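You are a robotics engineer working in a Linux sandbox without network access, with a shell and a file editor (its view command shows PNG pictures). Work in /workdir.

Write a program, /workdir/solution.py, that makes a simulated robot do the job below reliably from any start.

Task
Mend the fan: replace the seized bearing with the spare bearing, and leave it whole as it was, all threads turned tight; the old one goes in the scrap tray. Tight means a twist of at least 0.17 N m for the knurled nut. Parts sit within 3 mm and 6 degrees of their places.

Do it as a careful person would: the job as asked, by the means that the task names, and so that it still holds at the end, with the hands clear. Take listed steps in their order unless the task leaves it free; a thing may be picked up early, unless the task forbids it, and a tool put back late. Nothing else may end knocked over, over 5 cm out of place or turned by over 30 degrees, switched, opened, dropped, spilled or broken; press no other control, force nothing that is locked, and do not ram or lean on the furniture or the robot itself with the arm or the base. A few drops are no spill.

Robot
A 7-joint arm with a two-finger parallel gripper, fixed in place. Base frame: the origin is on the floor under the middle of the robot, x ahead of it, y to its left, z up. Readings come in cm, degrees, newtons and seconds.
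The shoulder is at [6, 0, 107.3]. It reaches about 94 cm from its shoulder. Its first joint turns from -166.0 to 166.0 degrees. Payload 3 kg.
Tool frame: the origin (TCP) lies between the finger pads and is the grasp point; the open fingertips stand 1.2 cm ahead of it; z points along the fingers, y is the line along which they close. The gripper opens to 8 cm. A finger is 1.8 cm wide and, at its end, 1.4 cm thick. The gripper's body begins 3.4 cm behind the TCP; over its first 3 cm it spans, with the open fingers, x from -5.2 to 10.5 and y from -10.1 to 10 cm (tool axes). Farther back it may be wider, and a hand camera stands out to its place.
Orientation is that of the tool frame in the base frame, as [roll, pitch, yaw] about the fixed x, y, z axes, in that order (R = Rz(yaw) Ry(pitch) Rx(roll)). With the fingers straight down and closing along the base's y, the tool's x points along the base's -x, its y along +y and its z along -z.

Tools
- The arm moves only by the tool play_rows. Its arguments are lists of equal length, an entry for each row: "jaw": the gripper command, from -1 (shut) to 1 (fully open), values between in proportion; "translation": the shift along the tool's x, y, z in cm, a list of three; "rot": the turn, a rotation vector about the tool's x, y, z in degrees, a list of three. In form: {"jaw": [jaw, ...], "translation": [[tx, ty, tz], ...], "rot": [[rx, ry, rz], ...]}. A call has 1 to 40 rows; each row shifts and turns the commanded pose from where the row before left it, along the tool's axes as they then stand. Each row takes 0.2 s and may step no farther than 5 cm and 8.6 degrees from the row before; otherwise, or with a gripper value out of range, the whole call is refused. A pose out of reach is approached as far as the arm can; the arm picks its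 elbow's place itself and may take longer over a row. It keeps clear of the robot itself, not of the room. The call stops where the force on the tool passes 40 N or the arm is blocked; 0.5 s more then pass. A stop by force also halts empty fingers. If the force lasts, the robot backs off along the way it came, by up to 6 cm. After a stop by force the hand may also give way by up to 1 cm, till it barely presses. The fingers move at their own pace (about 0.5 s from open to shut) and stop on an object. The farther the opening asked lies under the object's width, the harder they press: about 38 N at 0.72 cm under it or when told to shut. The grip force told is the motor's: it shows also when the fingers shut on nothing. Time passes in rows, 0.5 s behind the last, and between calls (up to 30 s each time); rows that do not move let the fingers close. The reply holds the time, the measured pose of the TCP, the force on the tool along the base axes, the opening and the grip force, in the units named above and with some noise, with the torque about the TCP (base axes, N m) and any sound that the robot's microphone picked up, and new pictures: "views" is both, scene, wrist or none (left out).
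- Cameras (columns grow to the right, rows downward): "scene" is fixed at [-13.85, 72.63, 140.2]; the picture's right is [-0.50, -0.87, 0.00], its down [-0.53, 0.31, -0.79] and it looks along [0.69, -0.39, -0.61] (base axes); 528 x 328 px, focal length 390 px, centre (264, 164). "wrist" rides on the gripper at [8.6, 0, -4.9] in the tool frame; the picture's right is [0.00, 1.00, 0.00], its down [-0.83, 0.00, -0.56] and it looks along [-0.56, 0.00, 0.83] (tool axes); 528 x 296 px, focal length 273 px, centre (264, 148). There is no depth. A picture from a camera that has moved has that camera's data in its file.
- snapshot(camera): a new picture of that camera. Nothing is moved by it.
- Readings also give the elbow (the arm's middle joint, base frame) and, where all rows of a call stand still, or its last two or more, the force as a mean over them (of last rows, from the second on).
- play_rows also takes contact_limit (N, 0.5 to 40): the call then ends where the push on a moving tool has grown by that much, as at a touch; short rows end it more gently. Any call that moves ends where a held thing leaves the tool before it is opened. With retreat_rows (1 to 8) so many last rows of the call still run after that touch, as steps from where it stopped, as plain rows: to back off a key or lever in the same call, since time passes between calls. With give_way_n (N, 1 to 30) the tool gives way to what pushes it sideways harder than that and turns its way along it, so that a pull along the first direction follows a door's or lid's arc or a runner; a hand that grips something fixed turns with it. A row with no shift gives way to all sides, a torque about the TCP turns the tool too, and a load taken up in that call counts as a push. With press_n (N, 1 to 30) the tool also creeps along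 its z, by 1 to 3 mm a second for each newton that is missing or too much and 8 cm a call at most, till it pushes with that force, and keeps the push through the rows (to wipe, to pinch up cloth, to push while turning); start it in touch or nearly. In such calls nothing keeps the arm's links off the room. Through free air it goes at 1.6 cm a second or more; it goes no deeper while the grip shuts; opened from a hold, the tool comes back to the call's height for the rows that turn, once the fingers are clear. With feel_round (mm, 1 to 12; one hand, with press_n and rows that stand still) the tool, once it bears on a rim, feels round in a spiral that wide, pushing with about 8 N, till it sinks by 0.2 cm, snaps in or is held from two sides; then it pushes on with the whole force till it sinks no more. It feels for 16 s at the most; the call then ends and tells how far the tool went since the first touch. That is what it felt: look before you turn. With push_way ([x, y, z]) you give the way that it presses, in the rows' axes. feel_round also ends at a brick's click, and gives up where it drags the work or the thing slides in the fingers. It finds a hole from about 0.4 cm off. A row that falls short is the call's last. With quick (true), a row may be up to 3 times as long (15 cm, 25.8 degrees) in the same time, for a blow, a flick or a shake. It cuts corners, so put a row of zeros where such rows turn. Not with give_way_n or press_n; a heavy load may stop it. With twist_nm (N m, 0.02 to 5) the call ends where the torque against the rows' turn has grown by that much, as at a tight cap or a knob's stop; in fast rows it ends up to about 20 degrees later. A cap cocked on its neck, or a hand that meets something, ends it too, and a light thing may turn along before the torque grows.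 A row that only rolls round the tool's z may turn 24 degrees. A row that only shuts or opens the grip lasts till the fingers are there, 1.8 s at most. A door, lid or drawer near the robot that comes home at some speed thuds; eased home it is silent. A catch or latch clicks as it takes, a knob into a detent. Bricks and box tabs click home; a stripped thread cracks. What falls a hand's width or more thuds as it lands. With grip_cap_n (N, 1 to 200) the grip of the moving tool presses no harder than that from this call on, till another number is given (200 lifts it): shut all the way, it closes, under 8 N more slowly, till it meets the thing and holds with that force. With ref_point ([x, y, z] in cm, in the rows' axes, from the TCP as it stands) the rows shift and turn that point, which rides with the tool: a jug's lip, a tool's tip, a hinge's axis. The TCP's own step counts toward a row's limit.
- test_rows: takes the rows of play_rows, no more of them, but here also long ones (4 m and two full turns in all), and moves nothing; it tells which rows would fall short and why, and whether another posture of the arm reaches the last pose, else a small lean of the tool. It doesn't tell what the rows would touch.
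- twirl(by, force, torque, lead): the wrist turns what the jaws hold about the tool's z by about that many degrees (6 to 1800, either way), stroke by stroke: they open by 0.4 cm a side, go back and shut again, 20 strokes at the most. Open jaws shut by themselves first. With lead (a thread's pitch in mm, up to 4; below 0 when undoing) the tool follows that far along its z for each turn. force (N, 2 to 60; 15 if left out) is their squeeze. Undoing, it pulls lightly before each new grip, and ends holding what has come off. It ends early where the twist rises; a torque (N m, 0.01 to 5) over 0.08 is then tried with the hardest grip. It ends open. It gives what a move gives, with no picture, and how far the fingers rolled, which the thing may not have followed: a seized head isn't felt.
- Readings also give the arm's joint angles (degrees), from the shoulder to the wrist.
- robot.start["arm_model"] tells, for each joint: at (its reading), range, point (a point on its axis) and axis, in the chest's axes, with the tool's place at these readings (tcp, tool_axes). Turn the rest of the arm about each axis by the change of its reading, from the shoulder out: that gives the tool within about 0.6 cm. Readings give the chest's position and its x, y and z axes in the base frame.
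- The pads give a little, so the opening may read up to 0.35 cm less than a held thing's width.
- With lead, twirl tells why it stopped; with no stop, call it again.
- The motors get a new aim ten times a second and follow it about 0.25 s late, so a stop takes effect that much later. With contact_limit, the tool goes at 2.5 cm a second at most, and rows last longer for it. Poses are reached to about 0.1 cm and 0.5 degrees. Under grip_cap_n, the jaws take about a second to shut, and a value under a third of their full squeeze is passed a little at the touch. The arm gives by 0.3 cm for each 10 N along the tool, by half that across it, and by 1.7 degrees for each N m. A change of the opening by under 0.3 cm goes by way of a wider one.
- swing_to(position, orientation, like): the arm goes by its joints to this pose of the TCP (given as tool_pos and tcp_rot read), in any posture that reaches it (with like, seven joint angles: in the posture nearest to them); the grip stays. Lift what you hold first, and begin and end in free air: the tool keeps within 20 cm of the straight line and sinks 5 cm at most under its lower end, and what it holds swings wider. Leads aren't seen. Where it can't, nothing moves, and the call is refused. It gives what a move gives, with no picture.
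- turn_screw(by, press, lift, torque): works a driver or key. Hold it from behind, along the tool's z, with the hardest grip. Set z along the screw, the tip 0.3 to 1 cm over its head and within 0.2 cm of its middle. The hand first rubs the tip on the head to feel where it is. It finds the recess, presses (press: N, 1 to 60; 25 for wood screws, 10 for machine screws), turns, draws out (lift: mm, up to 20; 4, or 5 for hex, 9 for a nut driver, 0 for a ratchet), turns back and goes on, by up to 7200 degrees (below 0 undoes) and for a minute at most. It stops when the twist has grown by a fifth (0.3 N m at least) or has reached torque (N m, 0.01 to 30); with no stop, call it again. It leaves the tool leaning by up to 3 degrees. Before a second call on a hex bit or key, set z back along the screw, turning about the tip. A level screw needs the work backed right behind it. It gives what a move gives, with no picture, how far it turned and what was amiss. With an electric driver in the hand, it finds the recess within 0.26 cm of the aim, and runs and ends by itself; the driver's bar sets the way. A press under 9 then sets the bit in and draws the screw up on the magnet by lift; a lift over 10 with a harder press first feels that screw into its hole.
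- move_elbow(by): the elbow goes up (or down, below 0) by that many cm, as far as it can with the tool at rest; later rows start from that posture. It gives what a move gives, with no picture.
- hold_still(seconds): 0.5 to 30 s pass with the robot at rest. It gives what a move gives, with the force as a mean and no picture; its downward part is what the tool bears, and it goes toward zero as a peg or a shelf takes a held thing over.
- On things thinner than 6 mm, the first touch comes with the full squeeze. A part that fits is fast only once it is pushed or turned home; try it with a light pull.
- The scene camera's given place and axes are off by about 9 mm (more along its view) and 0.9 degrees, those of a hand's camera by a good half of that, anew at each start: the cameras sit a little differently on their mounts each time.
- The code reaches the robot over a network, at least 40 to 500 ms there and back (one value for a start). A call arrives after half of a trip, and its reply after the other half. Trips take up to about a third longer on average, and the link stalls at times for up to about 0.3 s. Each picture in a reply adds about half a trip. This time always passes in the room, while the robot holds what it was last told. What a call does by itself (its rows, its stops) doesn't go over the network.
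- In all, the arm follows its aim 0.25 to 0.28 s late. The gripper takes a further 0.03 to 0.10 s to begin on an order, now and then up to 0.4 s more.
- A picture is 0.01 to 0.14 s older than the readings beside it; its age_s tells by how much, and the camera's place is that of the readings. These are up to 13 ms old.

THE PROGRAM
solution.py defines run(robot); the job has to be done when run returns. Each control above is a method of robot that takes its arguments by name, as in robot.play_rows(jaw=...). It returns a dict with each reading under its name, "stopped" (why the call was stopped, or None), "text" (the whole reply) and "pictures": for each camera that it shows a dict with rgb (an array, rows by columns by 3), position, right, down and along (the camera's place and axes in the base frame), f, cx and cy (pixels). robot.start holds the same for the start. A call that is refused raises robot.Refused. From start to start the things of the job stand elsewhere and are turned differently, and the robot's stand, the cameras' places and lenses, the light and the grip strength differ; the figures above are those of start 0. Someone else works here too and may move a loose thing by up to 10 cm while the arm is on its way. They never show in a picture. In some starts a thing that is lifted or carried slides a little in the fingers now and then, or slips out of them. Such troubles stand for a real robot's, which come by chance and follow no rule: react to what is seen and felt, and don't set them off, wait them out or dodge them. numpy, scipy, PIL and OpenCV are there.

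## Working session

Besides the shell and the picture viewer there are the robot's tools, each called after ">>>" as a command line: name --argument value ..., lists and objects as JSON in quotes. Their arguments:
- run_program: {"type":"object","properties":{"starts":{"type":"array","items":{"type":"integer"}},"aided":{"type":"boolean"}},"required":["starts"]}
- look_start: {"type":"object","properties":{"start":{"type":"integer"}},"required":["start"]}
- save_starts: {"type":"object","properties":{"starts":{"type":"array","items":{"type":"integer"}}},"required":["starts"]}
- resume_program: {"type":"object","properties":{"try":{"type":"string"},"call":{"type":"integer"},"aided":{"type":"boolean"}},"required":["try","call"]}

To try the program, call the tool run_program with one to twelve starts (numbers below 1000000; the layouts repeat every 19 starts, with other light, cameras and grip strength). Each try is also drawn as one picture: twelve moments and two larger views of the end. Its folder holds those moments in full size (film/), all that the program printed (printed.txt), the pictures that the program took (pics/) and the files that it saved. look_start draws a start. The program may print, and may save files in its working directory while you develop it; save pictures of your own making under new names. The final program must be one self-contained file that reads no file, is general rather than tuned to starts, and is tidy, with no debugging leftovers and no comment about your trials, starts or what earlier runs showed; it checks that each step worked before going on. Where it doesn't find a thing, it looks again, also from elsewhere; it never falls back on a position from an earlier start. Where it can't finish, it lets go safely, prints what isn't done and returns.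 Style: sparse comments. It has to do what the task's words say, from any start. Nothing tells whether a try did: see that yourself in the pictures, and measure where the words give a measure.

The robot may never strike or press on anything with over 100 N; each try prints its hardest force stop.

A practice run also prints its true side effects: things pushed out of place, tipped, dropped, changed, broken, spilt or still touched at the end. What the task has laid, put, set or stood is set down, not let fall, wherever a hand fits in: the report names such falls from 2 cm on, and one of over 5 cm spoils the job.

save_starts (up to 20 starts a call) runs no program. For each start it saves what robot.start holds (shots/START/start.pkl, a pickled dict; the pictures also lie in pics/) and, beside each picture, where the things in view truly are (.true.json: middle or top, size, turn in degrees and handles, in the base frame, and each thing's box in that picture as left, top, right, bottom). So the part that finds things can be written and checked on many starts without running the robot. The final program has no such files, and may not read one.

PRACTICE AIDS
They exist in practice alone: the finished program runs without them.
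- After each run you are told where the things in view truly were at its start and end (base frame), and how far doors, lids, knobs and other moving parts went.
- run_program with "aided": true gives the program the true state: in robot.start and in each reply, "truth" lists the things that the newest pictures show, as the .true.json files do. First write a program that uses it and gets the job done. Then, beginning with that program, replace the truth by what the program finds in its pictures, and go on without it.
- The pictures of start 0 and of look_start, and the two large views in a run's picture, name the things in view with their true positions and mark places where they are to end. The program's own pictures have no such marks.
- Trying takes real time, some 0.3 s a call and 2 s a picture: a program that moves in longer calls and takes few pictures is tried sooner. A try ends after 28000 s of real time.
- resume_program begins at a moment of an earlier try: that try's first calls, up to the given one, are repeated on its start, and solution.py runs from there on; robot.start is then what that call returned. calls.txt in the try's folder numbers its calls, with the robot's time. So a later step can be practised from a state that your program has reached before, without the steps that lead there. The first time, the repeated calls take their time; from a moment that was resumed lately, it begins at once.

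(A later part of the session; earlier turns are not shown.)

```bash
cd /workdir && cat src/g_hands.py src/gg_looks.py
```

```text
class Hands:
    """Ways of handling the parts: travel, grip, set down, thread on, turn."""

    SQUEEZE = 30.0

    def __init__(self, robot):
        self.robot = robot
        self.arm = Arm(robot)
        self.impeller, self.shield = Part('impeller'), Part('end shield')
        self.nuts = [Part('nut', 1), Part('nut', -1)]
        self.old, self.spare = Part('seized bearing'), Part('spare bearing')
        self.spare.place = 'lost'
        self.bench = Bench([self.impeller, self.shield, *self.nuts, self.old, self.spare])

    @property
    def held(self):
        return next((part for part in self.bench.parts if part.place == 'hand'), None)

    def held_pose(self, part):
        return Pose(self.arm.p + self.arm.R @ part.in_hand.p, self.arm.R @ part.in_hand.R)

    def take(self, part):
        """Note the part as held; the fingers have centred it between them."""
        R = self.arm.R
        part.place, part.in_hand = 'hand', Pose((part.pose.p - self.arm.p) @ R * (1, 0, 1), R.T @ part.pose.R)
        part.held_at = self.arm.width

    def check_hold(self):
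        part = self.held
        if part and self.arm.width < part.held_at - 0.6:
            part.place, part.pose = 'lost', self.held_pose(part)
            raise Trouble(f'the {part.kind} slipped out of the fingers')

    def go(self, p, yaw=None, pitch=0.0, **options):
        arrived = self.arm.move(p, yaw, pitch, **options)
        self.check_hold()
        if not arrived and (self.arm.stopped or np.linalg.norm(self.arm.p - p) > 1.0):
            raise Trouble(f'the arm did not get there ({self.arm.stopped or "out of reach"})')

    def rise(self, height, step=2.0):
        if self.arm.p[2] < self.bench.table + height - 0.3:
            self.go(at_height(self.arm.p, self.bench.table + height), step=step)

    def clear_height(self, stations):
        """The least height over the table at which the hand can pass the stations (x, y, yaw, pitch)."""
        bench, held = self.bench, self.held
        path = np.concatenate([np.linspace(a, b, int(max(apart(a, b) / 1.5, abs(b[2] - a[2]) / 8.0)) + 2)
                               for a, b in zip(stations, stations[1:])])
        height = 4.5 + (held.hang if held else 1.5)
        for x, y, yaw, pitch in path:
            while height < 40.0 and bench.room(np.array([x, y, bench.table + height]), yaw, pitch, self.arm.width, held) < 1.3:
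                height += 0.5
        return height

    def travel(self, p, yaw, pitch=0.0, **options):
        """Up, across and down, keeping off the things on the table and the robot's own body."""
        arm, table = self.arm, self.bench.table
        goal = np.array([p[0], p[1], arm.unwrapped(p, yaw), pitch])
        if apart(arm.p, p) > 1.0 or np.abs(goal[2:] - arm.angles[:2]).sum() > 5.0:
            if arm.contorted and not self.held:
                self.rise(26.0)
                arm.straighten()
            stations = [np.array([*arm.p[:2], *arm.angles[:2]]), goal]
            middle = np.mean(stations, 0)
            if apart(middle, SHOULDER) < min(36.0, apart(p, SHOULDER) - 2.0, apart(arm.p, SHOULDER) - 2.0):
                stations.insert(1, np.array([*(SHOULDER + 38.0 * heading(azimuth(middle))[:2]), *middle[2:]]))
            height = self.clear_height(stations)
            self.rise(height)
            if len(stations) > 2:
                self.go(at_height(stations[1], arm.p[2]), *stations[1][2:], step=3.0)
            if p[2] < table + height - 0.3:
                self.go(at_height(p, table + height), yaw, pitch, step=3.0)
        self.go(p, yaw, pitch, step=3.0 if apart(arm.p, p) > 1.0 else 1.5, **options)

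    def best_yaw(self, p, part, choices=None, pitch=0.0):
        """A yaw with room for the hand at p and the least twist of the wrist, and that room."""
        arm = self.arm
        choices = azimuth(p) + 180.0 + np.arange(-90.0, 181.0, 10.0) if choices is None else choices
        rated = [(min(self.bench.room(p, yaw, pitch, part.opening, part), 3.0), -abs(arm.twist(p, yaw) - 10.0), yaw)
                 for yaw in choices if arm.allows(p, yaw)]
        room, _, yaw = max(rated, key=lambda r: r[0] + r[1] / 150.0, default=(-1.0, 0.0, 0.0))
        return yaw, room

    def lower(self, z, beyond=0.6, limit=2.5):
        """Down to a touch that is due at the height z; False if there was none."""
        arm = self.arm
        touched = arm.p[2] > z + 1.2 and not arm.shift((z + 1.0 - arm.p[2]) * UP, step=0.4, contact_limit=4.0)
        touched = touched or not arm.shift((z - beyond - arm.p[2]) * UP, step=0.1, contact_limit=limit)
        self.check_hold()
        return touched

    def reach_for(self, p):
        """Down round a part with open fingers."""
        arm = self.arm
        arm.settle(at_height(p, arm.p[2]), within=0.08, height=0.5)
        for z, step in ((p[2] + 1.6, 0.5), (p[2] + 0.1, 0.15)):
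            if arm.p[2] > z + 0.05 and not arm.shift((z - arm.p[2]) * UP, step=step, contact_limit=3.5):
                if arm.p[2] > p[2] + 0.3:
                    raise Trouble('the fingers met something on the way down')
                arm.shift(0.1 * UP)
                p = at_height(p, max(arm.p[2], p[2]))
        arm.settle(p, within=0.04, height=0.06)

    def close_on(self, part, force=SQUEEZE, play=0.25):
        width = self.arm.grip(0.0, force, rest=3)
        if abs(width - part.width) > play:
            self.arm.grip(min(8.0, max(part.opening, width + 1.0)), rest=2)
            raise Trouble(f'the fingers closed to {width:.1f} cm, not on the {part.kind}')

    def let_go(self, part, place):
        if part.place == 'hand':
            part.pose = self.held_pose(part)
        self.arm.grip(part.opening, rest=2)
        part.place = place

    def pulls(self, by=0.15):
        """Whether what the fingers hold stays fast under a light pull."""
        arm = self.arm
        arm.shift(np.zeros(3), rest=2)
        before, z = arm.force[2], arm.p[2]
        for lift in (1, 2, 3):
            arm.shift(by * UP, rest=3)
            fast = arm.force[2] < min(before, 0.0) - 2.0
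            if fast or arm.p[2] > z + 1.4 * by + 0.05:
                break
        arm.shift(-lift * by * UP, step=by)
        return fast

    def press(self, force):
        """Push down in small steps till the force is there, then ease off."""
        arm = self.arm
        for _ in range(30):
            arm.shift(-np.clip((force - arm.force[2]) / 60.0, 0.06, 0.2) * UP, rest=3)
            if arm.force[2] > force:
                break
        for _ in range(8):
            if arm.force[2] < 1.5:
                break
            arm.shift(min(arm.force[2] / 35.0, 0.3) * UP, rest=3)

    def thread_on(self, part, pin_top, entry):
        """Lower the held part over its pin till it is on by entry, feeling round if it bears on the pin's end."""
        arm, bench = self.arm, self.bench
        rim = at_height(bench.seat_of(part), bench.table + pin_top) - arm.R @ part.in_hand.p
        aim, depth = rim + 0.45 * UP, rim[2] - entry
        offsets = [r * heading(a) for r, n in ((0.0, 1), (0.2, 6), (0.4, 12)) for a in np.arange(n) * 360 / n]
        if arm.p[2] > rim[2] + 1.2:
            arm.settle(at_height(aim, arm.p[2]), within=0.1, height=0.5)
            arm.shift((rim[2] + 0.9 - arm.p[2]) * UP, step=0.4, contact_limit=4.0)
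        for offset in offsets:
            self.check_hold()
            arm.settle(aim + offset, within=0.035, height=0.15)
            for _ in range(4):
                free = arm.shift((depth - 0.15 - arm.p[2]) * UP, step=0.08, contact_limit=2.5)
                self.check_hold()
                if free or arm.p[2] < depth:
                    return
                arm.shift(np.zeros(3), rest=3)
                push = arm.force * (1, 1, 0)
                if arm.p[2] > rim[2] - 0.06 and np.linalg.norm(push) < 0.5 * arm.force[2] + 0.5 and arm.force[2] > 1.0:
                    break
                arm.shift(0.06 * push / max(np.linalg.norm(push), 1.0))
            arm.shift((aim[2] - arm.p[2]) * UP, step=0.3)
        raise Trouble(f'the {part.kind} would not go on')

    def strokes(self, nut, count, way, pace=22.5, climb=0.025, **options):
        """Quarter turns of a nut (way 1 tightens), with a new grip before each; False at a stop."""
        arm = self.arm
        back, ahead = 4, int(round(90.0 / pace))
        start = wrap(self.bench.motor.turn - arm.angles[0], 180.0)
        shifts, turns, openings = [], [], []
        for _ in range(count):
            again = -45.0 * way - start
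            if abs(again) > 2.0 or arm.opening > 0.0:
                turns += [0.0] + [again / back] * back + [0.0, 0.0]
                openings += [nut.opening] * (1 + back) + [0.0, 0.0]
                shifts += [0.0] * (back + 3)
            turns += [90.0 * way / ahead] * ahead
            openings += [0.0] * ahead
            shifts += [climb * way / ahead] * ahead
            start = 45.0 * way
        arm.play(np.outer(shifts, UP), np.outer(turns, UP), openings, **options)
        if arm.width < nut.width - 0.4:
            nut.place = 'lost'
            raise Trouble('the nut is not between the fingers')
        return not arm.stopped


class Looks(Hands):
    """Finding the things with the cameras."""

    SURE = 0.4  # score from which a fit counts

    def __init__(self, robot):
        super().__init__(robot)
        self.mount = Mount()
        self.overview = [View(robot.start, self.mount)]

    def snap(self):
        self.arm.shift(np.zeros(3), views='wrist')
        self.check_hold()
        return View(self.arm.reply, self.mount)

    def glance(self, p, twist):
        """A picture from high above everything."""
        self.go(p, azimuth(p) + 180.0 + twist, rest=1, views='wrist')
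        return View(self.arm.reply, self.mount)

    def pan(self, p, twists):
        backward = self.arm.twist(self.arm.p, self.arm.angles[0]) > np.mean(twists)
        return [self.glance(p, twist) for twist in sorted(twists, reverse=bool(backward))]

    def look(self, over, height, yaw):
        p = at_height(over, self.bench.table + height)
        while self.bench.room(p, yaw, 0.0, self.arm.opening, self.held) < 1.5:
            p = p + UP
        self.travel(p, yaw, rest=1, views='wrist')
        return View(self.arm.reply, self.mount)

    @staticmethod
    def within_reach(p, near=38.0, far=72.0):
        return at_height(SHOULDER, p[2]) + np.clip(apart(p, SHOULDER), near, far) * heading(azimuth(p))

    def spot_impeller(self, views):
        guesses = [pose for z in np.arange(69.0, 103.0, 3.0)
                   for pose in likely_poses(IMPELLER, views, np.array([40.0, 0.0, z]), 75.0, 0.6, 3)]
        for guess in sorted(guesses, key=lambda pose: -pose.score)[:20]:
            pose = fit(IMPELLER, views, guess, (1.5, 1.5, 2.0, 0, 0, 4), (8, 5, 3, 2))
            if pose.score > self.SURE:
                return pose
        return None

    def survey(self):
        arm, bench, views = self.arm, self.bench, self.overview
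        shift = 7.0 * (len(views) // 5 % 3)
        top = at_height(arm.p, max(arm.p[2], SHOULDER_HEIGHT + 13.0))
        views.append(self.glance(top, arm.twist(top, arm.angles[0])))
        views += self.pan(top, np.arange(-80.0, 81.0, 40.0) + shift)
        with suppress(Trouble):
            self.mount.calibrate(views[-20:])
        fan = self.spot_impeller(views[-7:])
        fan = fan or self.spot_impeller([RoomView(self.robot.snapshot(camera='scene')['pictures']['scene'])])
        if not fan:
            self.glance(self.within_reach(top + 6.0 * UP, 42.0, 42.0), 0.0)
            raise Trouble('the fan is not to be seen')
        station = self.within_reach(at_height(fan.p - 10.0 * heading(azimuth(fan.p)), fan.p[2] + 34.0), 38.0, 52.0)
        views += self.pan(station, np.arange(-80.0, 81.0, 40.0) + shift)
        with suppress(Trouble):
            self.mount.calibrate(views[-20:])
        fan = fit(IMPELLER, views[-5:], fan, (1.5, 1.5, 2.0, 0, 0, 4), (8, 5, 3, 2))
        fan = fan if fan.score > self.SURE else self.spot_impeller(views[-5:])
        if not fan:
            raise Trouble('lost sight of the fan')
        for twist in sorted((-70.0, 0.0, 70.0), reverse=bool(arm.twist(arm.p, arm.angles[0]) > 0)):
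            views.append(self.glance(fan.p + 19.5 * UP + 4.0 * heading(azimuth(fan.p) + 180.0 + twist), twist))
        points = self.mount.calibrate(views[-20:])
        fan = fit(IMPELLER, views[-8:], fan, (1.0, 1.0, 1.0, 0, 0, 4))
        if fan.score < self.SURE:
            raise Trouble('lost sight of the fan')
        bench.table = fan.p[2] - self.impeller.seat
        bench.motor, self.impeller.pose, self.impeller.home_turn = Pose(at_height(fan.p, bench.table)), fan, fan.turn
        bench.board = Board.among(points, bench.table)
        self.find_tray(views[-15:], bench.motor.p, 65.0)
        hidden = bench.screens() + [post(bench.motor.p, 9.3, 0.3), post(bench.tray.p, 8.2, 2.5)]
        bench.edges = table_edges(views[-15:], bench.motor.p, hidden)
        guesses = self.candidates(self.spare, views[-15:], bench.motor.p, 60.0)
        self.spare.pose = best(fit(SPARE_BEARING, views[-15:], guess, (0.7, 0.7, 0, 0, 0, 0), (4, 2), bench.screens())
                               for guess in guesses)
        if self.spare.pose.score > 0.3:
            self.spare.place = 'table'
        else:
            self.spare.pose = bench.motor
            self.search(self.spare)

    def find_tray(self, views, centre, half):
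        hidden = self.bench.screens() + self.cargo()
        rated = [(guess.score, fit(TRAY, views, guess, (1.0, 1.0, 0, 0, 0, 4), hidden=hidden))
                 for guess in likely_poses(TRAY, views, centre, half, 0.5, 3, hidden)]
        _, tray = max(rated, key=lambda r: r[0] * r[1].score, default=(0.0, best([])))
        if tray.score < self.SURE:
            raise Trouble('the scrap tray is not to be seen')
        self.bench.tray = tray

    def cargo(self):
        """The held part as a solid that hides what lies behind it."""
        if not self.held:
            return []
        pose = self.held_pose(self.held)
        return [post(np.zeros(3), self.held.radius + 0.2, self.held.height) @ pose.R.T + pose.p]

    def place_motor(self, views):
        """Fit the motor where it stood, or else wherever it now stands near there."""
        bench, impeller = self.bench, self.impeller
        slack, hidden = (0.5, 0.5, 0, 0, 0, 3), self.cargo()
        shape, old = (IMPELLER, impeller.pose) if impeller.on_fan else (bench.assembly(), bench.motor)
        pose = fit(shape, views, old, slack, hidden=hidden) if old.score else old
        if pose.score < self.SURE:
            pose = best([pose] + [fit(shape, views, Pose(guess.p, guess.turn + flip), slack, hidden=hidden)
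                                  for guess in likely_poses(shape, views, old.p, 12.0, 0.3, 3, hidden) for flip in (0, 180)])
        if pose.score < 0.35:
            return False
        if impeller.on_fan:
            impeller.pose = Pose(pose.p, old.turn + wrap(pose.turn - old.turn, IMPELLER.period), pose.score)
            pose = Pose(at_height(pose.p, bench.table), bench.motor.R, bench.motor.score)
        elif not old.score:
            impeller.home_turn -= pose.turn
        bench.motor = pose
        return True

    def motor_views(self, yaw, part=None, more=0.0):
        """Two looks at the motor; the hand ends at the given yaw, above the shaft or the part's stud."""
        bench = self.bench
        height = 19.0 + 3.5 * (self.impeller.on_fan or part is self.impeller) + more
        first = self.look(bench.motor.p, height, yaw + (70.0 if self.arm.twist(bench.motor.p, yaw) < 40.0 else -70.0))
        if part and part.side:
            return [first, self.look(bench.seat_of(part), height - 3.5, yaw)]
        return [first, self.look(bench.motor.p, height, yaw)]

    def see_motor(self, yaw, part=None):
        for more in (0.0, 10.0):
            views = self.motor_views(yaw, part, more)
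            if self.place_motor(views):
                return views
        raise Trouble('the motor is not to be made out')

    def see_on_fan(self, part, yaw):
        """How far over its seat the part sits."""
        lift = self.lift_of(part, self.see_motor(yaw, part))
        if lift is None:
            part.place, part.pose = 'lost', part.pose or Pose(self.bench.seat_of(part))
            raise Trouble(f'the {part.kind} is not on the fan')
        return lift

    def lift_of(self, part, views):
        """How far over its seat the part sits on its pin; None if it is not there."""
        bench = self.bench
        seat, period = bench.seat_of(part), part.shape.period
        play = 0.03 if part.place == 'fan' else 0.15
        known = part.pose.turn if part.pose else bench.motor.turn
        turns = known + (np.arange(-period / 2, period / 2, 6.0) if part.place == 'lost' and period else np.zeros(1))
        shaft = [] if part is self.impeller else [post(bench.motor.p + 7.0 * UP, 0.55, 5.6)]
        poses = [fit(part.shape, views, Pose(seat + lift * UP, way), (play, play, 0.3, 0, 0, 3), (4, 2), shaft)
                 for lift in np.arange(0.0, 1.7, 0.4) for way in turns]
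        pose = best(pose for pose in poses if pose.p[2] > seat[2] - 0.25)
        if pose.score < 0.37:
            return None
        part.pose = pose
        return pose.p[2] - seat[2]

    def candidates(self, part, views, centre, half):
        bench = self.bench
        if part.tint:
            found = tinted_places(part.tint, views, centre, half, 8, bench.screens())
        else:
            found = likely_poses(part.shape, views, centre, half, 0.4, 5, bench.screens())
        others = [other.pose.p for other in bench.parts if other is not part and other.place in ('table', 'tray')]
        return [pose for pose in found if bench.on_table(pose.p, -1.0) and all(apart(pose.p, p) > 1.5 for p in others)][:4]

    def look_closer(self, part, guess):
        """The pose of the part at a likely place, from two sides."""
        bench, p = self.bench, guess.p
        outward = bearing_of(p - bench.motor.p)
        yaws = [yaw for yaw in outward + np.array([-40, 40, 0, -80, 80, -120, 120]) if self.arm.allows(p, yaw)]
        views = [self.look(p + 2.0 * heading(yaw), 13.0 + part.radius, yaw) for yaw in yaws[:2]]
        guesses = self.candidates(part, views, p, 3.0)[:1]
        if part.tint and guesses:
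            return best(fit(part.shape, views, pose, (0.5, 0.5, 0.15, 0, 0, 15 * (0 < pose.tilt < 179)), (6, 3, 2), bench.screens())
                        for pose in part.resting_poses(guesses[0].p))
        pose = best(fit(part.shape, views, guess, (1.0, 1.0, 0.5, 5, 5, 5), (8, 5, 3, 2), bench.screens()) for guess in guesses)
        flips = np.round(wrap(part.pose.turn - pose.turn) / (part.shape.period or 360.0)) * part.shape.period
        return Pose(pose.p, pose.R @ turn('z', flips), pose.score)

    def search(self, part):
        """Look for a part round where it was last, then ever more widely."""
        bench = self.bench
        last = at_height(part.pose.p, bench.table)
        aside = 22.0 * heading(azimuth(last) + 90.0)
        if part.in_hand and apart(last, bench.motor.p) < 9.0:
            views = self.motor_views(azimuth(last) + 180.0, part)
            if self.lift_of(part, views) is not None:
                part.place = 'loose'
                return
        tried = []
        for centre, height, half in ((last, 28.0, 20.0), (last, 42.0, 45.0), (last + aside, 36.0, 35.0), (last - aside, 36.0, 35.0)):
            station = self.within_reach(centre)
            if not bench.on_table(station, 5.0) and apart(centre, last) > 1.0:
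                continue
            twists = sorted((-85.0, 35.0, 155.0), reverse=bool(self.arm.twist(self.arm.p, self.arm.angles[0]) > 35.0))
            views = [self.look(station, height, azimuth(station) + 180.0 + twist) for twist in twists]
            for guess in self.candidates(part, views, centre, half):
                if all(apart(guess.p, p) > 1.5 for p in tried) and apart(guess.p, SHOULDER) < 85.0:
                    tried.append(guess.p)
                    pose = self.look_closer(part, guess)
                    if pose.score > self.SURE:
                        part.place, part.pose = 'table', pose
                        return
        raise Trouble(f'the {part.kind} is not to be found')

    def see_part(self, part, yaw):
        """A look from just over a part on the table; False if it is not where it was."""
        view = self.look(part.pose.p, part.hang + 7.0 + 4.0 * (part.radius > 5.0), yaw)
        pose = fit(part.shape, [view], part.pose, (0.6, 0.6, 0, 0, 0, 4 * bool(part.shape.period)), (10, 5, 3, 2))
        if pose.score < self.SURE:
            part.place = 'lost'
            return False
        part.pose = pose
        return True

    def see_held(self, part, view, slack, shifts):
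        """Fit the held part afresh, from its noted place in the hand shifted in the given ways."""
        noted, R = self.held_pose(part), self.arm.R
        pose = best(fit(part.shape, [view], Pose(noted.p + R @ shift, noted.R), slack, (6, 3, 2), frame=R) for shift in shifts)
        if pose.score > 0.3:
            part.in_hand = Pose((pose.p - self.arm.p) @ R, R.T @ pose.R)
        return pose.score > 0.3

    def in_tray(self, p):
        tray = self.bench.tray
        return bool(np.all(np.abs((p - tray.p) @ tray.R)[:2] < (4.4, 5.9)))
```

```bash
cd /workdir && cat src/h_job.py src/y_run.py; cat lg.py
```

```text
class Job(Looks):
    """The steps of the repair; each may be called again after trouble."""

    LEAN = (-28.0, 48.0)  # pitches at which the hand clears the table

    def steps(self):
        first, second = self.nuts
        return [('find the fan, the spare bearing and the tray', self.survey),
                ('take off the impeller', self.remove_impeller),
                ('take off the first nut', lambda: self.take_off(first, self.undo_nut)),
                ('take off the second nut', lambda: self.take_off(second, self.undo_nut)),
                ('take off the end shield', lambda: self.take_off(self.shield, self.lift_shield)),
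                ('put the seized bearing in the scrap tray', self.scrap_bearing),
                ('fit the spare bearing', self.fit_spare),
                ('fit the end shield', self.fit_shield),
                ('screw on the first nut', lambda: self.fit_nut(first)),
                ('screw on the second nut', lambda: self.fit_nut(second)),
                ('fit the impeller', self.fit_impeller),
                ('clear the hand', self.withdraw)]

    def across_studs(self):
        motor = self.bench.motor
        return min((motor.turn + 90.0, motor.turn - 90.0), key=lambda yaw: abs(self.arm.twist(motor.p, yaw) - 20.0))

    def along_studs(self, nut):
        p, line = self.bench.seat_of(nut), self.bench.motor.turn
        return min((line, line + 180.0), key=lambda yaw: abs(self.arm.twist(p, yaw) - np.mean(Arm.TWIST)))

    def park(self, part):
        """Set the held part down on a free place, as upright as the hand can turn it."""
        arm, bench = self.arm, self.bench
        pitch, still_off = self.righting(part.in_hand.R[:, 2])
        R = attitude(0.0, pitch)
        shun = []
        for spot in bench.parking(part, arm.p)[:400]:
            p = spot + part.depth(R) * UP
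            if any(apart(spot, other) < 3.0 + part.radius for other in shun):
                continue
            yaw, room = self.best_yaw(p, part, pitch=pitch)
            if room < 0.0 or self.bench.room(p + 2.5 * UP, yaw, pitch, part.opening, part) < 1.5:
                continue
            shun.append(spot)
            if len(shun) > 6:
                break
            if not arm.could([(at_height(arm.p, max(arm.p[2], p[2] + 6.0)), *arm.angles[:2]), (p + 6.0 * UP, yaw, pitch), (p, yaw, pitch)]):
                continue
            self.travel(p + 3.5 * UP, yaw, pitch)
            if self.lower(p[2]) and arm.p[2] < p[2] + 1.0:
                self.let_go(part, 'table' if still_off < 8.0 else 'lost')
                part.pose = Pose(at_height(part.pose.p, bench.table), part.pose.turn)
                return self.go(arm.p + 5.0 * UP, step=1.0)
            self.go(arm.p + 3.0 * UP, step=1.0)
        raise Trouble(f'found no place to set the {part.kind} down')

    def righting(self, top):
        """The pitch that brings a direction in the tool frame nearest to upright, and the tilt that is left."""
        pitch = float(np.clip(np.degrees(np.arctan2(top[0], -top[2])), *self.LEAN))
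        pitch = pitch if abs(pitch) > 3.0 else 0.0
        return pitch, np.degrees(np.arccos(np.clip(attitude(0.0, pitch)[2] @ top, -1.0, 1.0)))

    def leaning_place(self, part, yaw, pitch):
        """The TCP for a grip that puts the lowest corners of the pads on the part."""
        R = attitude(yaw, pitch)
        p = part.pose.p + part.waist * part.pose.R[:, 2] - R @ (np.clip(-pitch / 90.0, -0.4, 0.4), 0.0, 0.75)
        return at_height(p, max(p[2], self.bench.table + 0.2 - 1.2 * R[2, 2] + 0.7 * abs(R[2, 0])))

    def lean_in(self, part, grips, above):
        """Fingers round the part in the first of the grips (yaw, pitch) that the arm can take."""
        for yaw, pitch in grips[:12]:
            p = self.leaning_place(part, yaw, pitch)
            start = at_height(self.arm.p, max(self.arm.p[2], p[2] + above))
            if self.arm.could([(start, *self.arm.angles[:2]), (p + above * UP, yaw, pitch), (p, yaw, pitch)]):
                self.travel(p + above * UP, yaw, pitch)
                return self.reach_for(p)
        raise Trouble(f'the hand cannot get at the {part.kind}')

    def move_to_the_open(self, part):
        """For a part that has tipped over or lies hard by something."""
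        arm, bench, top = self.arm, self.bench, part.pose.R[:, 2]
        rated = []
        for yaw, pitch in itertools.product(bearing_of(top) + np.arange(0.0, 360.0, 15.0), (-28.0, -15.0, 0.0, 15.0, 30.0, 40.0, 48.0)):
            p, R = self.leaning_place(part, yaw, pitch), attitude(yaw, pitch)
            room = bench.room(p, yaw, pitch, part.opening, part)
            if room > 0.15 and arm.allows(p, yaw):
                askew = abs(top @ R[:, 1])
                rated.append((self.righting(top @ R)[1] / 8.0 + 20.0 * askew + abs(pitch - 10.0) / 40.0 - 2.0 * min(room, 1.5), yaw, pitch))
        arm.grip(part.opening)
        self.lean_in(part, [grip for _, *grip in sorted(rated)], 5.0)
        self.close_on(part, play=0.7)
        self.take(part)
        self.go(arm.p + 2.5 * UP, step=0.6)
        self.park(part)

    def fitting_yaw(self, part, turn_in_hand):
        """The hand's yaw that puts the part on as it was, or else in a way that looks the same."""
        motor, period = self.bench.motor, part.shape.period
        yaw = motor.turn + part.home_turn - turn_in_hand
        return next(yaw + k * period for k in (0, 1, -1, 2) if self.arm.allows(motor.p, yaw + k * period))

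    def picking_yaws(self, part):
        """Yaws for picking a part up from which the wrist can fit it as it was."""
        if not part.shape.period:
            return None
        motor = self.bench.motor
        there = self.across_studs() + np.array([0.0, 180.0]) if part is self.shield else azimuth(motor.p) + np.arange(120.0, 301.0, 10.0)
        return [yaw + part.pose.turn - motor.turn - part.home_turn for yaw in there if self.arm.allows(motor.p, yaw, 5.0)]

    def pick_up(self, part):
        """Get a part from the table into the hand, unless it turns up on the fan or in the tray."""
        arm = self.arm
        for _ in range(12):
            if part.place == 'lost':
                self.search(part)
            if part.place != 'table' or (part is self.old and self.in_tray(part.pose.p)):
                return
            p = part.pose.p + part.hang * UP
            yaw, room = self.best_yaw(p, part, self.picking_yaws(part))
            if room < 0.3:
                yaw, room = self.best_yaw(p, part)
            arm.grip(part.opening)
            if part.pose.tilt > 8.0 or room < 0.3:
                self.move_to_the_open(part)
            elif self.see_part(part, yaw):
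                self.reach_for(part.pose.p + part.hang * UP)
                self.close_on(part)
                self.take(part)
                spin = 3.0 * bool(part.shape.period)
                if not self.see_held(part, self.snap(), (0.4, 0.05, 0, 0, 0, spin), np.outer((0, -0.5, 0.5), (1, 0, 0))):
                    self.let_go(part, 'lost')
                    raise Trouble(f'the {part.kind} does not sit right in the fingers')
                return self.go(arm.p + 3.0 * UP, step=0.6)
        raise Trouble(f'could not pick the {part.kind} up')

    def take_off(self, part, free):
        if part.place == 'lost':
            self.search(part)
        if part.on_fan:
            free(part)
        if part.place == 'hand':
            self.park(part)

    def remove_impeller(self):
        self.take_off(self.impeller, self.pull_impeller)
        self.see_motor(azimuth(self.bench.motor.p) + 180.0)

    def locate_on_fan(self, part, yaw):
        self.arm.grip(part.opening)
        lift = self.see_on_fan(part, yaw)
        lift = lift if part.place == 'loose' or lift > 0.25 else 0.0
        part.pose = Pose(self.bench.seat_of(part) + max(lift, 0.0) * UP, part.pose.R, part.pose.score)

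    def grip_on_fan(self, part, yaw, force=Hands.SQUEEZE):
        self.locate_on_fan(part, yaw)
        self.reach_for(part.pose.p + part.hang * UP)
        self.close_on(part, force)

    def pull_off(self, part, pin_top, force):
        """Straight up till the part is off its seat and its pin."""
        arm = self.arm
        start = arm.p[2]
        self.take(part)
        arm.shift(1.6 * UP, step=0.1, contact_limit=force)
        self.check_hold()
        if arm.stopped and arm.p[2] < start + 0.8:
            arm.shift((start - arm.p[2]) * UP, step=0.2)
            self.let_go(part, 'loose')
            raise Trouble(f'the {part.kind} would not come off')
        self.rise(pin_top + part.depth(arm.R) + 1.4, step=0.6)

    def pull_impeller(self, part):
        self.grip_on_fan(part, azimuth(self.bench.motor.p) + 180.0)
        self.pull_off(part, Bench.SHAFT_TOP, 22.0)

    def lift_shield(self, part):
        self.grip_on_fan(part, self.across_studs())
        self.pull_off(part, Bench.SHAFT_TOP, 15.0)

    def undo_nut(self, nut):
        arm, bench = self.arm, self.bench
        self.grip_on_fan(nut, self.along_studs(nut) - 45.0, force=42.0)
        seat = bench.seat_of(nut)
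        done = int((nut.pose.p[2] - seat[2]) / 0.025)
        nut.place = 'loose'
        for force in (42.0, 200.0, 200.0):
            self.strokes(nut, 1, -1, pace=9.0, grip_cap_n=force)
            done += 1
            if abs(arm.reply['moment'][2]) < 0.1:
                break
        while done < 18:
            self.strokes(nut, 3, -1, grip_cap_n=25.0)
            done += 3
        for done in range(done, 45):
            self.strokes(nut, 1, -1, climb=0.025 * (done < 26), grip_cap_n=self.SQUEEZE)
            if not self.pulls():
                nut.pose = Pose(at_height(seat, seat[2] + 0.025 * np.clip(done + 1, 23, 27)))
                return self.pull_off(nut, Bench.STUD_TOP, 6.0)
        raise Trouble('the nut does not come off')

    def grip_bearing(self, bearing):
        """Grip a bearing on the shaft, leaning so that the hand's body passes the shaft's end."""
        bench, pitch = self.bench, 42.0
        self.locate_on_fan(bearing, self.across_studs())
        rated = []
        for side, off in itertools.product((90.0, -90.0), (0, -15, 15, -30, 30, -45, 45)):
            yaw = bench.motor.turn + side + off
            p, R = self.leaning_place(bearing, yaw, pitch), attitude(yaw, pitch)
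            room = min(bench.board.gap(hand_points(4.3) @ R.T + p).min(), 4.0) if bench.board else 4.0
            strain = max(abs(apart(p - 22.0 * R[:, 2], SHOULDER) - 52.0) - 10.0, 0.0)
            if self.arm.allows(p, yaw) and room > 1.0:
                rated.append((abs(off) / 15.0 - room + strain / 2.0, yaw, pitch))
        self.lean_in(bearing, [grip for _, *grip in sorted(rated)], 7.5)
        self.close_on(bearing, 40.0)

    def scrap_bearing(self):
        arm, bench, old = self.arm, self.bench, self.old
        self.pick_up(old)
        if old.on_fan:
            self.grip_bearing(old)
            self.pull_off(old, Bench.SHAFT_TOP, 22.0)
        if old.place == 'hand':
            yaw = min((bench.tray.turn, bench.tray.turn + 180.0), key=lambda yaw: abs(arm.twist(bench.tray.p, yaw) - 10.0))
            self.find_tray([self.look(bench.tray.p, 17.0, yaw)], bench.tray.p, 12.0)
            p = bench.tray.p + (0.4 + old.depth(arm.R)) * UP
            self.travel(p + 3.5 * UP, yaw)
            if not self.lower(p[2]) or arm.p[2] > p[2] + 1.0:
                raise Trouble('the seized bearing did not reach the bottom of the tray')
            self.let_go(old, 'lost')
            seen = best(tinted_places(old.tint, [self.look(arm.p, 12.0, yaw)], bench.tray.p, 5.0))
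            if seen.score < 0.1 or not self.in_tray(seen.p):
                raise Trouble('the seized bearing is not in the tray')
            old.pose = seen
        old.place = 'tray'

    def bring(self, part, yaw, pin_top):
        """With the held part to over its pin, for a last look at both."""
        bench = self.bench
        view = self.look(bench.seat_of(part), pin_top + part.hang + (4.5 if part.tint else 2.5), yaw)
        spin = 3.0 * bool(part.shape.period)
        if not self.see_held(part, view, (0.03, 0.03, 0.4, 0, 0, spin), np.outer((0, 0.4, 0.8), UP)):
            raise Trouble(f'the {part.kind} has shifted in the fingers')
        if part is not self.impeller:
            pose = fit(bench.assembly(), [view], bench.motor, (0.1, 0.1, 0, 0, 0, 0.7), (4, 3, 2), self.cargo())
            if pose.score < 0.33:
                raise Trouble('the motor is not where it was')
            bench.motor = pose

    def bring_turned(self, part):
        """Bring a part whose turn matters."""
        self.bring(part, self.fitting_yaw(part, self.held_pose(part).turn - self.arm.angles[0]), Bench.SHAFT_TOP)
        off = wrap(self.bench.motor.turn + part.home_turn - self.held_pose(part).turn, part.shape.period)
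        if abs(off) > 0.5:
            self.go(self.arm.p, self.arm.angles[0] + off)

    def confirm_seated(self, part, yaw, fast):
        """Let go and look whether the part sits on its seat."""
        self.let_go(part, 'fan' if fast else 'loose')
        self.rise(Bench.SHAFT_TOP + 4.0, step=1.0)
        lift = self.see_on_fan(part, yaw)
        part.place = 'fan' if lift < (0.22 if fast else 0.03) else 'loose'
        if part.place == 'loose':
            raise Trouble(f'the {part.kind} is not home: it stands {lift:.2f} cm proud')

    def fit_spare(self):
        arm, bench, spare = self.arm, self.bench, self.spare
        self.pick_up(spare)
        if spare.place == 'hand':
            arm.sounds.clear()
            self.bring(spare, self.across_studs(), Bench.SHAFT_TOP)
            self.thread_on(spare, Bench.SHAFT_TOP, 0.9)
            arm.shift((bench.table + 9.4 - arm.p[2]) * UP, step=0.25, contact_limit=6.0, give_way_n=2.0)
            self.check_hold()
            self.let_go(spare, 'loose')
            self.rise(Bench.SHAFT_TOP + 4.0)
        self.grip_bearing(spare)
        self.press(13.0)
        self.confirm_seated(spare, self.across_studs(), 'snap' in arm.sounds)

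    def fit_shield(self):
        arm, bench, shield = self.arm, self.bench, self.shield
        self.pick_up(shield)
        if shield.on_fan:
            self.lift_shield(shield)
        self.bring_turned(shield)
        seated = bench.seat_of(shield) - arm.R @ shield.in_hand.p
        arm.settle(seated + 5.0 * UP, within=0.04, height=0.3)
        for _ in range(6):
            arm.shift((seated[2] - 0.1 - arm.p[2]) * UP, step=0.2, contact_limit=3.0, give_way_n=1.5)
            self.check_hold()
            if arm.p[2] < seated[2] + 0.1:
                break
        if arm.p[2] > seated[2] + 0.7:
            raise Trouble('the end shield would not go down')
        self.confirm_seated(shield, self.across_studs(), True)

    def fit_nut(self, nut):
        arm, bench = self.arm, self.bench
        self.pick_up(nut)
        if nut.place == 'hand':
            self.bring(nut, self.along_studs(nut) + 45.0, Bench.STUD_TOP)
            self.thread_on(nut, Bench.STUD_TOP, 0.27)
            self.lower(arm.p[2] - 0.2, beyond=0.3, limit=2.0)
            self.strokes(nut, 1, 1, pace=15.0, climb=0.05, ref_point=[*nut.in_hand.p[:2].tolist(), 0.0])
            self.let_go(nut, 'loose')
            arm.settle(bench.seat_of(nut) + (nut.hang + 0.6) * UP, within=0.04)
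        else:
            self.grip_on_fan(nut, self.along_studs(nut) + 45.0)
        self.confirm_seated(nut, self.across_studs(), self.tighten(nut))

    def tighten(self, nut):
        """Run the nut down, then turn it till the pads slip; whether it bears the twist asked."""
        arm = self.arm
        seated = self.bench.seat_of(nut) + nut.hang * UP
        for _ in range(14):
            if not self.strokes(nut, 3, 1, climb=0.025 * (arm.p[2] > seated[2] + 0.15), twist_nm=0.12, grip_cap_n=25.0):
                break
        else:
            raise Trouble('the nut does not run down its thread')
        for force in (42.0, 200.0):
            for _ in range(4):
                if arm.p[2] < seated[2] - 0.08:
                    arm.grip(nut.opening)
                    arm.settle(seated + 0.05 * UP, within=0.06)
                self.strokes(nut, 1, 1, pace=7.5, climb=0.0, grip_cap_n=force)
            free = self.strokes(nut, 1, 1, pace=4.5, climb=0.0, twist_nm=0.2)
            if abs(arm.reply['moment'][2]) > 0.185 or (not free and 'torque' in arm.stopped):
                return True
        raise Trouble('the nut does not get tight')

    def fit_impeller(self):
        arm, bench, impeller = self.arm, self.bench, self.impeller
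        self.pick_up(impeller)
        if impeller.on_fan:
            self.pull_impeller(impeller)
        arm.sounds.clear()
        self.bring_turned(impeller)
        self.thread_on(impeller, Bench.SHAFT_TOP, 0.9)
        self.lower((bench.seat_of(impeller) - arm.R @ impeller.in_hand.p)[2])
        self.press(13.0)
        self.confirm_seated(impeller, self.across_studs(), 'snap' in arm.sounds)

    def withdraw(self):
        self.arm.grip(8.0)
        self.rise(30.0)

    def recover(self):
        """After trouble: set down what is held, open the fingers and get clear."""
        arm = self.arm
        if not self.bench.motor:
            return
        with suppress(Trouble):
            self.check_hold()
        if self.held:
            with suppress(Trouble):
                self.go(arm.p + 1.0 * UP, step=0.3)
                self.park(self.held)
        if not self.held and arm.opening < 3.0:
            arm.grip(min(max(arm.width + 1.2, 3.5), 8.0), rest=2)
        self.rise(Bench.SHAFT_TOP + 5.0, step=1.0)

    def give_up(self):
        """Put down what is still held, on whatever lies below, and get clear."""
        if self.held:
            self.lower(self.bench.table + self.held.hang)
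            self.let_go(self.held, 'lost')
        if self.bench.motor:
            self.rise(Bench.SHAFT_TOP + 5.0, step=1.0)
            self.withdraw()


def run(robot):
    job = Job(robot)
    steps = job.steps()
    for index, (name, step) in enumerate(steps):
        for _ in range(6):
            try:
                step()
                break
            except (Trouble, robot.Refused) as trouble:
                print(f'Trying to {name}: {trouble}.')
                with suppress(Trouble, robot.Refused):
                    job.recover()
        else:
            with suppress(Trouble, robot.Refused):
                job.give_up()
            print('Not done: ' + '; '.join(name for name, _ in steps[index:]) + '.')
            return
    print('The fan is mended and the seized bearing lies in the scrap tray.')
import sys,re,glob
d=sorted(glob.glob(f'/workdir/runs/{sys.argv[1]}*' if '_' not in sys.argv[1] else f'/workdir/runs/{sys.argv[1]}'))[-1]
rng=len(sys.argv)>3 and sys.argv[2].isdigit()
a,b=(int(sys.argv[2]),int(sys.argv[3])) if rng else (0,-1)
n=0
for l in open(d+'/log.txt'):
    l=l.rstrip(); m=re.match(r'(\d+) ',l)
    if m: n=int(m.group(1))
    if not rng:
        if l.startswith('!!') or (l.startswith('*') and 'v' in sys.argv[2:]): print(n,l[:230])
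        elif m and ('heard' in l or 'out of reach' in l or 'left the' in l or 'passed its limit' in l or 'blocked' in l): print(n,'  ',' '.join(re.findall(r'heard: [^|]*|out of reach.{0,90}|stopped[^|]*',l))[:140])
        continue
    if not a<=n<=b: continue
    if m:
        l=re.sub(r't: [\d.]+ \| ','',l)
        if 'r' not in sys.argv[4:]: l=re.sub(r'\| r: [^|]*','',l)
        if 'm' not in sys.argv[4:]: l=re.sub(r'\| M: [^|]*','',l)
        l=re.sub(r'\| stops so far[^|]*','',l); l=re.sub(r"'views': 'wrist'",'',l)
        for x,y in (("'contact_limit': ",'c'),("'grip_cap_n': ",'cap'),("'give_way_n': ",'gw'),("'twist_nm': ",'tw'),(' | ',' '),(', ',' '),('stopped in row','row'),(': ',''),(' (the readings are from after the stop)',''),('; the commanded pose is now the measured one','')): l=l.replace(x,y)
    print(l[:190])
```

>>> run_program --starts '[58]'

```text
start 58: the program ran to its end; ended at 1330 s after 573 calls; force stops 0; side effects: none; picture: runs/027_start58/film.png
truly, at the start (base frame, cm): exhaust fan motor middle [28.0, 51.4, 80.3], turned -79.0 degrees; end shield middle [26.2, 51.1, 81.5], turned -79.0 degrees; spare bearing middle [48.8, 38.1, 74.4], turned 22.0 degrees; knurled nut middle [25.2, 56.3, 81.4], turned -79.0 degrees; knurled nut middle [27.2, 45.9, 81.4], turned -79.0 degrees; fan impeller middle [26.2, 51.1, 86.2], turned -79.0 degrees; tray top [0.0, 56.0, 74.4], turned 0.0 degrees
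truly, at the end (base frame, cm): exhaust fan motor middle [27.9, 51.4, 80.3], turned -78.0 degrees; end shield middle [26.1, 51.0, 81.5], turned -77.0 degrees; knurled nut middle [25.0, 56.2, 81.4], turned -109.0 degrees; knurled nut middle [27.2, 45.8, 81.4], turned 148.0 degrees; fan impeller middle [26.1, 51.0, 86.2], turned -78.0 degrees; seized bearing middle [-0.8, 56.1, 74.8], turned -91.0 degrees; tray top [0.0, 56.0, 74.4], turned 0.0 degrees; fan leaflet middle [32.2, 74.4, 87.3], turned 6.0 degrees; scrap tray middle [0.0, 56.0, 75.2], turned 0.0 degrees
96 Trying to take off the first nut: the nut slipped out of the fingers.
573 The fan is mended and the seized bearing lies in the scrap tray.
```

```bash
cd /workdir && python3 lg.py 027 v
```

```text
6 * spot_impeller [26.28 51.03 84.71] t64.4 tilt0 s0.69
14 * find_tray [ 0.07 55.9  74.  ] t179.7 tilt0 s0.67
14 * candidates [[48.73 38.16 74.  ] t0.0 tilt0 s0.33, [33.73 52.26 74.  ] t0.0 tilt0 s0.25, [24.13 45.06 74.  ] t0.0 tilt0 s0.23, [21.73 56.46 74.  ] t0.0 tilt0 s0.19] | spare bearing/lost None
14 * survey table 74.00 mount [ 8.49 -0.11 -5.21  0.18  0.27  0.28] spare spare bearing/table [48.85 38.06 74.  ] t0.0 tilt0 s0.63 edges [(0, 57), (180, 34), (-90, 21)] board True 34s
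17 * place_motor True [26.23 51.07 74.  ] t0.0 tilt0 s0.00
17 * lift_of -0.02 | impeller/fan [26.22 51.07 84.58] t64.4 tilt0 s0.69
27    heard: pop
38 * place_motor True [26.22 51.11 74.  ] t-79.5 tilt0 s0.57
41 * place_motor True [26.23 51.09 74.  ] t-79.1 tilt0 s0.54
41 * lift_of -0.05 | nut/fan [27.21 45.88 80.55] t-79.1 tilt0 s0.61
96    stopped in row 14: the held thing left the tool; the commanded pose is now the measured one
96 !! Trying to take off the first nut: the nut slipped out of the fingers.
101 * candidates [[15.22 44.02 74.  ] t0.0 tilt0 s0.32, [-7.28 53.32 74.  ] t0.0 tilt0 s0.10, [27.22 45.52 74.  ] t0.0 tilt0 s0.09, [-7.28 58.12 74.  ] t0.0 tilt0 s0.09] | nut/lost [12.72 43.92 84.32] t-104.7 tilt0 s0.00
103 * candidates [[15.22 44.02 74.  ] t0.0 tilt0 s0.26] | nut/lost [12.72 43.92 84.32] t-104.7 tilt0 s0.00
103 * look_closer [14.43 44.48 74.55] t-38.7 tilt50 s0.60 | nut/lost [12.72 43.92 84.32] t-104.7 tilt0 s0.00 7s
103 * search None | nut/table [14.43 44.48 74.55] t-38.7 tilt50 s0.60 16s
107 * place_motor True [26.23 50.89 74.  ] t-78.7 tilt0 s0.61
107 * lift_of -0.00 | nut/fan [25.2  56.06 80.6 ] t-78.7 tilt0 s0.64
162 * place_motor True [26.32 50.94 74.  ] t-78.3 tilt0 s0.58
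162 * lift_of 0.01 | end shield/fan [26.31 50.93 80.22] t-78.0 tilt0 s0.64
183 * place_motor True [26.3  50.93 74.  ] t-78.3 tilt0 s0.61
183 * lift_of -0.05 | seized bearing/fan [26.31 50.94 80.55] t-78.3 tilt0 s0.67
191    heard: pop
193 * find_tray [-0.05 55.98 74.  ] t180.0 tilt0 s0.62
202 * see_part True | spare bearing/table [48.84 38.05 74.  ] t0.0 tilt0 s0.75 6s
208 * see_held True | spare bearing/hand [48.84 38.05 74.  ] t0.0 tilt0 s0.75 ih[-0.06 -0.    1.45] s
211 * see_held True | spare bearing/hand [48.84 38.05 74.  ] t0.0 tilt0 s0.75 ih[-0.06 -0.    1.45] s
211 * bring [26.31 50.94 74.  ] t-78.6 tilt0 s0.64 8s
316 * place_motor True [26.33 50.92 74.  ] t-78.4 tilt0 s0.59
316 * lift_of 0.14 | spare bearing/loose [26.31 50.89 80.74] t-60.3 tilt0 s0.66
323    heard: snap
335 * place_motor True [26.29 50.91 74.  ] t-78.3 tilt0 s0.61
335 * lift_of 0.01 | spare bearing/fan [26.28 50.9  80.61] t-60.3 tilt0 s0.66
337 * see_part True | end shield/table [65.16 47.92 74.  ] t-40.5 tilt0 s0.71
342 * see_held True | end shield/hand [65.16 47.92 74.  ] t-40.5 tilt0 s0.71 ih[-0.03  0.    3.24] s
345 * see_held True | end shield/hand [65.16 47.92 74.  ] t-40.5 tilt0 s0.71 ih[0.   0.   3.21] s
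345 * bring [26.32 50.92 74.  ] t-78.3 tilt0 s0.57 9s
356 * place_motor True [26.3  50.98 74.  ] t-78.1 tilt0 s0.55
356 * lift_of 0.06 | end shield/fan [26.27 51.   80.26] t-77.9 tilt0 s0.62
383 * candidates [[12.8 43.7 74. ] t0.0 tilt0 s0.34, [-7.3 52.7 74. ] t0.0 tilt0 s0.09, [-7.3 58.1 74. ] t0.0 tilt0 s0.08, [-7.3 62.  74. ] t0.0 tilt0 s0.08] | nut/lost [12.7 43.  74. ] t58.6 tilt0 s0.00
385 * candidates [[12.8 43.7 74. ] t0.0 tilt0 s0.27] | nut/lost [12.7 43.  74. ] t58.6 tilt0 s0.00
385 * look_closer [12.66 42.96 74.54] t71.8 tilt50 s0.55 | nut/lost [12.7 43.  74. ] t58.6 tilt0 s0.00 5s
385 * search None | nut/table [12.66 42.96 74.54] t71.8 tilt50 s0.55 15s
414 * candidates [[12.6  43.41 74.  ] t0.0 tilt0 s0.17, [-7.2  53.01 74.  ] t0.0 tilt0 s0.09, [-7.2  62.31 74.  ] t0.0 tilt0 s0.09, [-7.2  58.71 74.  ] t0.0 tilt0 s0.09] | nut/lost [12.8  43.31 74.  ] t81.1 tilt0 s0.00
416 * candidates [[12.9  43.41 74.  ] t0.0 tilt0 s0.22] | nut/lost [12.8  43.31 74.  ] t81.1 tilt0 s0.00
416 * look_closer [12.82 43.37 74.01] t0.0 tilt0 s0.62 | nut/lost [12.8  43.31 74.  ] t81.1 tilt0 s0.00 8s
416 * search None | nut/table [12.82 43.37 74.01] t0.0 tilt0 s0.62 26s
418 * see_part True | nut/table [12.82 43.34 74.01] t0.0 tilt0 s0.66
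430 * see_held True | nut/hand [12.82 43.34 74.01] t0.0 tilt0 s0.66 ih[-0.04  0.    1.8 ] s
433 * see_held True | nut/hand [12.82 43.34 74.01] t0.0 tilt0 s0.66 ih[-0.04  0.01  1.8 ] s
433 * bring [26.25 50.97 74.  ] t-78.3 tilt0 s0.52 7s
469 * tighten True [-0.05, 0.06, -0.15] stopped in row 12: the torque grew by the amount asked; the commanded pose is now the measured one 179s
473 * place_motor True [26.29 50.88 74.  ] t-78.7 tilt0 s0.54
473 * lift_of 0.01 | nut/fan [27.33 45.66 80.61] t5.5 tilt0 s0.58
476 * see_part True | nut/table [33.83 36.98 74.  ] t-43.0 tilt0 s0.68
483 * see_held True | nut/hand [33.83 36.98 74.  ] t-43.0 tilt0 s0.68 ih[0.04 0.   1.81] s
487 * see_held True | nut/hand [33.83 36.98 74.  ] t-43.0 tilt0 s0.68 ih[0.04 0.01 1.81] s
487 * bring [26.24 50.87 74.  ] t-78.4 tilt0 s0.57 9s
520 * tighten True [-0.01, -0.01, -0.1] stopped in row 10: the torque grew by the amount asked; the commanded pose is now the measured one 205s
524 * place_motor True [26.08 50.99 74.  ] t-77.6 tilt0 s0.56
524 * lift_of -0.03 | nut/fan [24.96 56.16 80.57] t-89.2 tilt0 s0.64
527 * see_part True | impeller/table [47.2  52.46 74.  ] t57.8 tilt0 s0.79
534 * see_held True | impeller/hand [47.2  52.46 74.  ] t57.8 tilt0 s0.79 ih[0.   0.   3.44] s
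537 * see_held True | impeller/hand [47.2  52.46 74.  ] t57.8 tilt0 s0.79 ih[-0.    0.    3.44] s
537 * bring [26.08 50.99 74.  ] t-77.6 tilt0 s0.56 7s
557    heard: snap
571 * place_motor True [26.11 50.97 74.  ] t-77.6 tilt0 s0.56
571 * lift_of -0.03 | impeller/fan [26.11 50.97 84.57] t65.9 tilt0 s0.67
573 !! The fan is mended and the seized bearing lies in the scrap tray.
```

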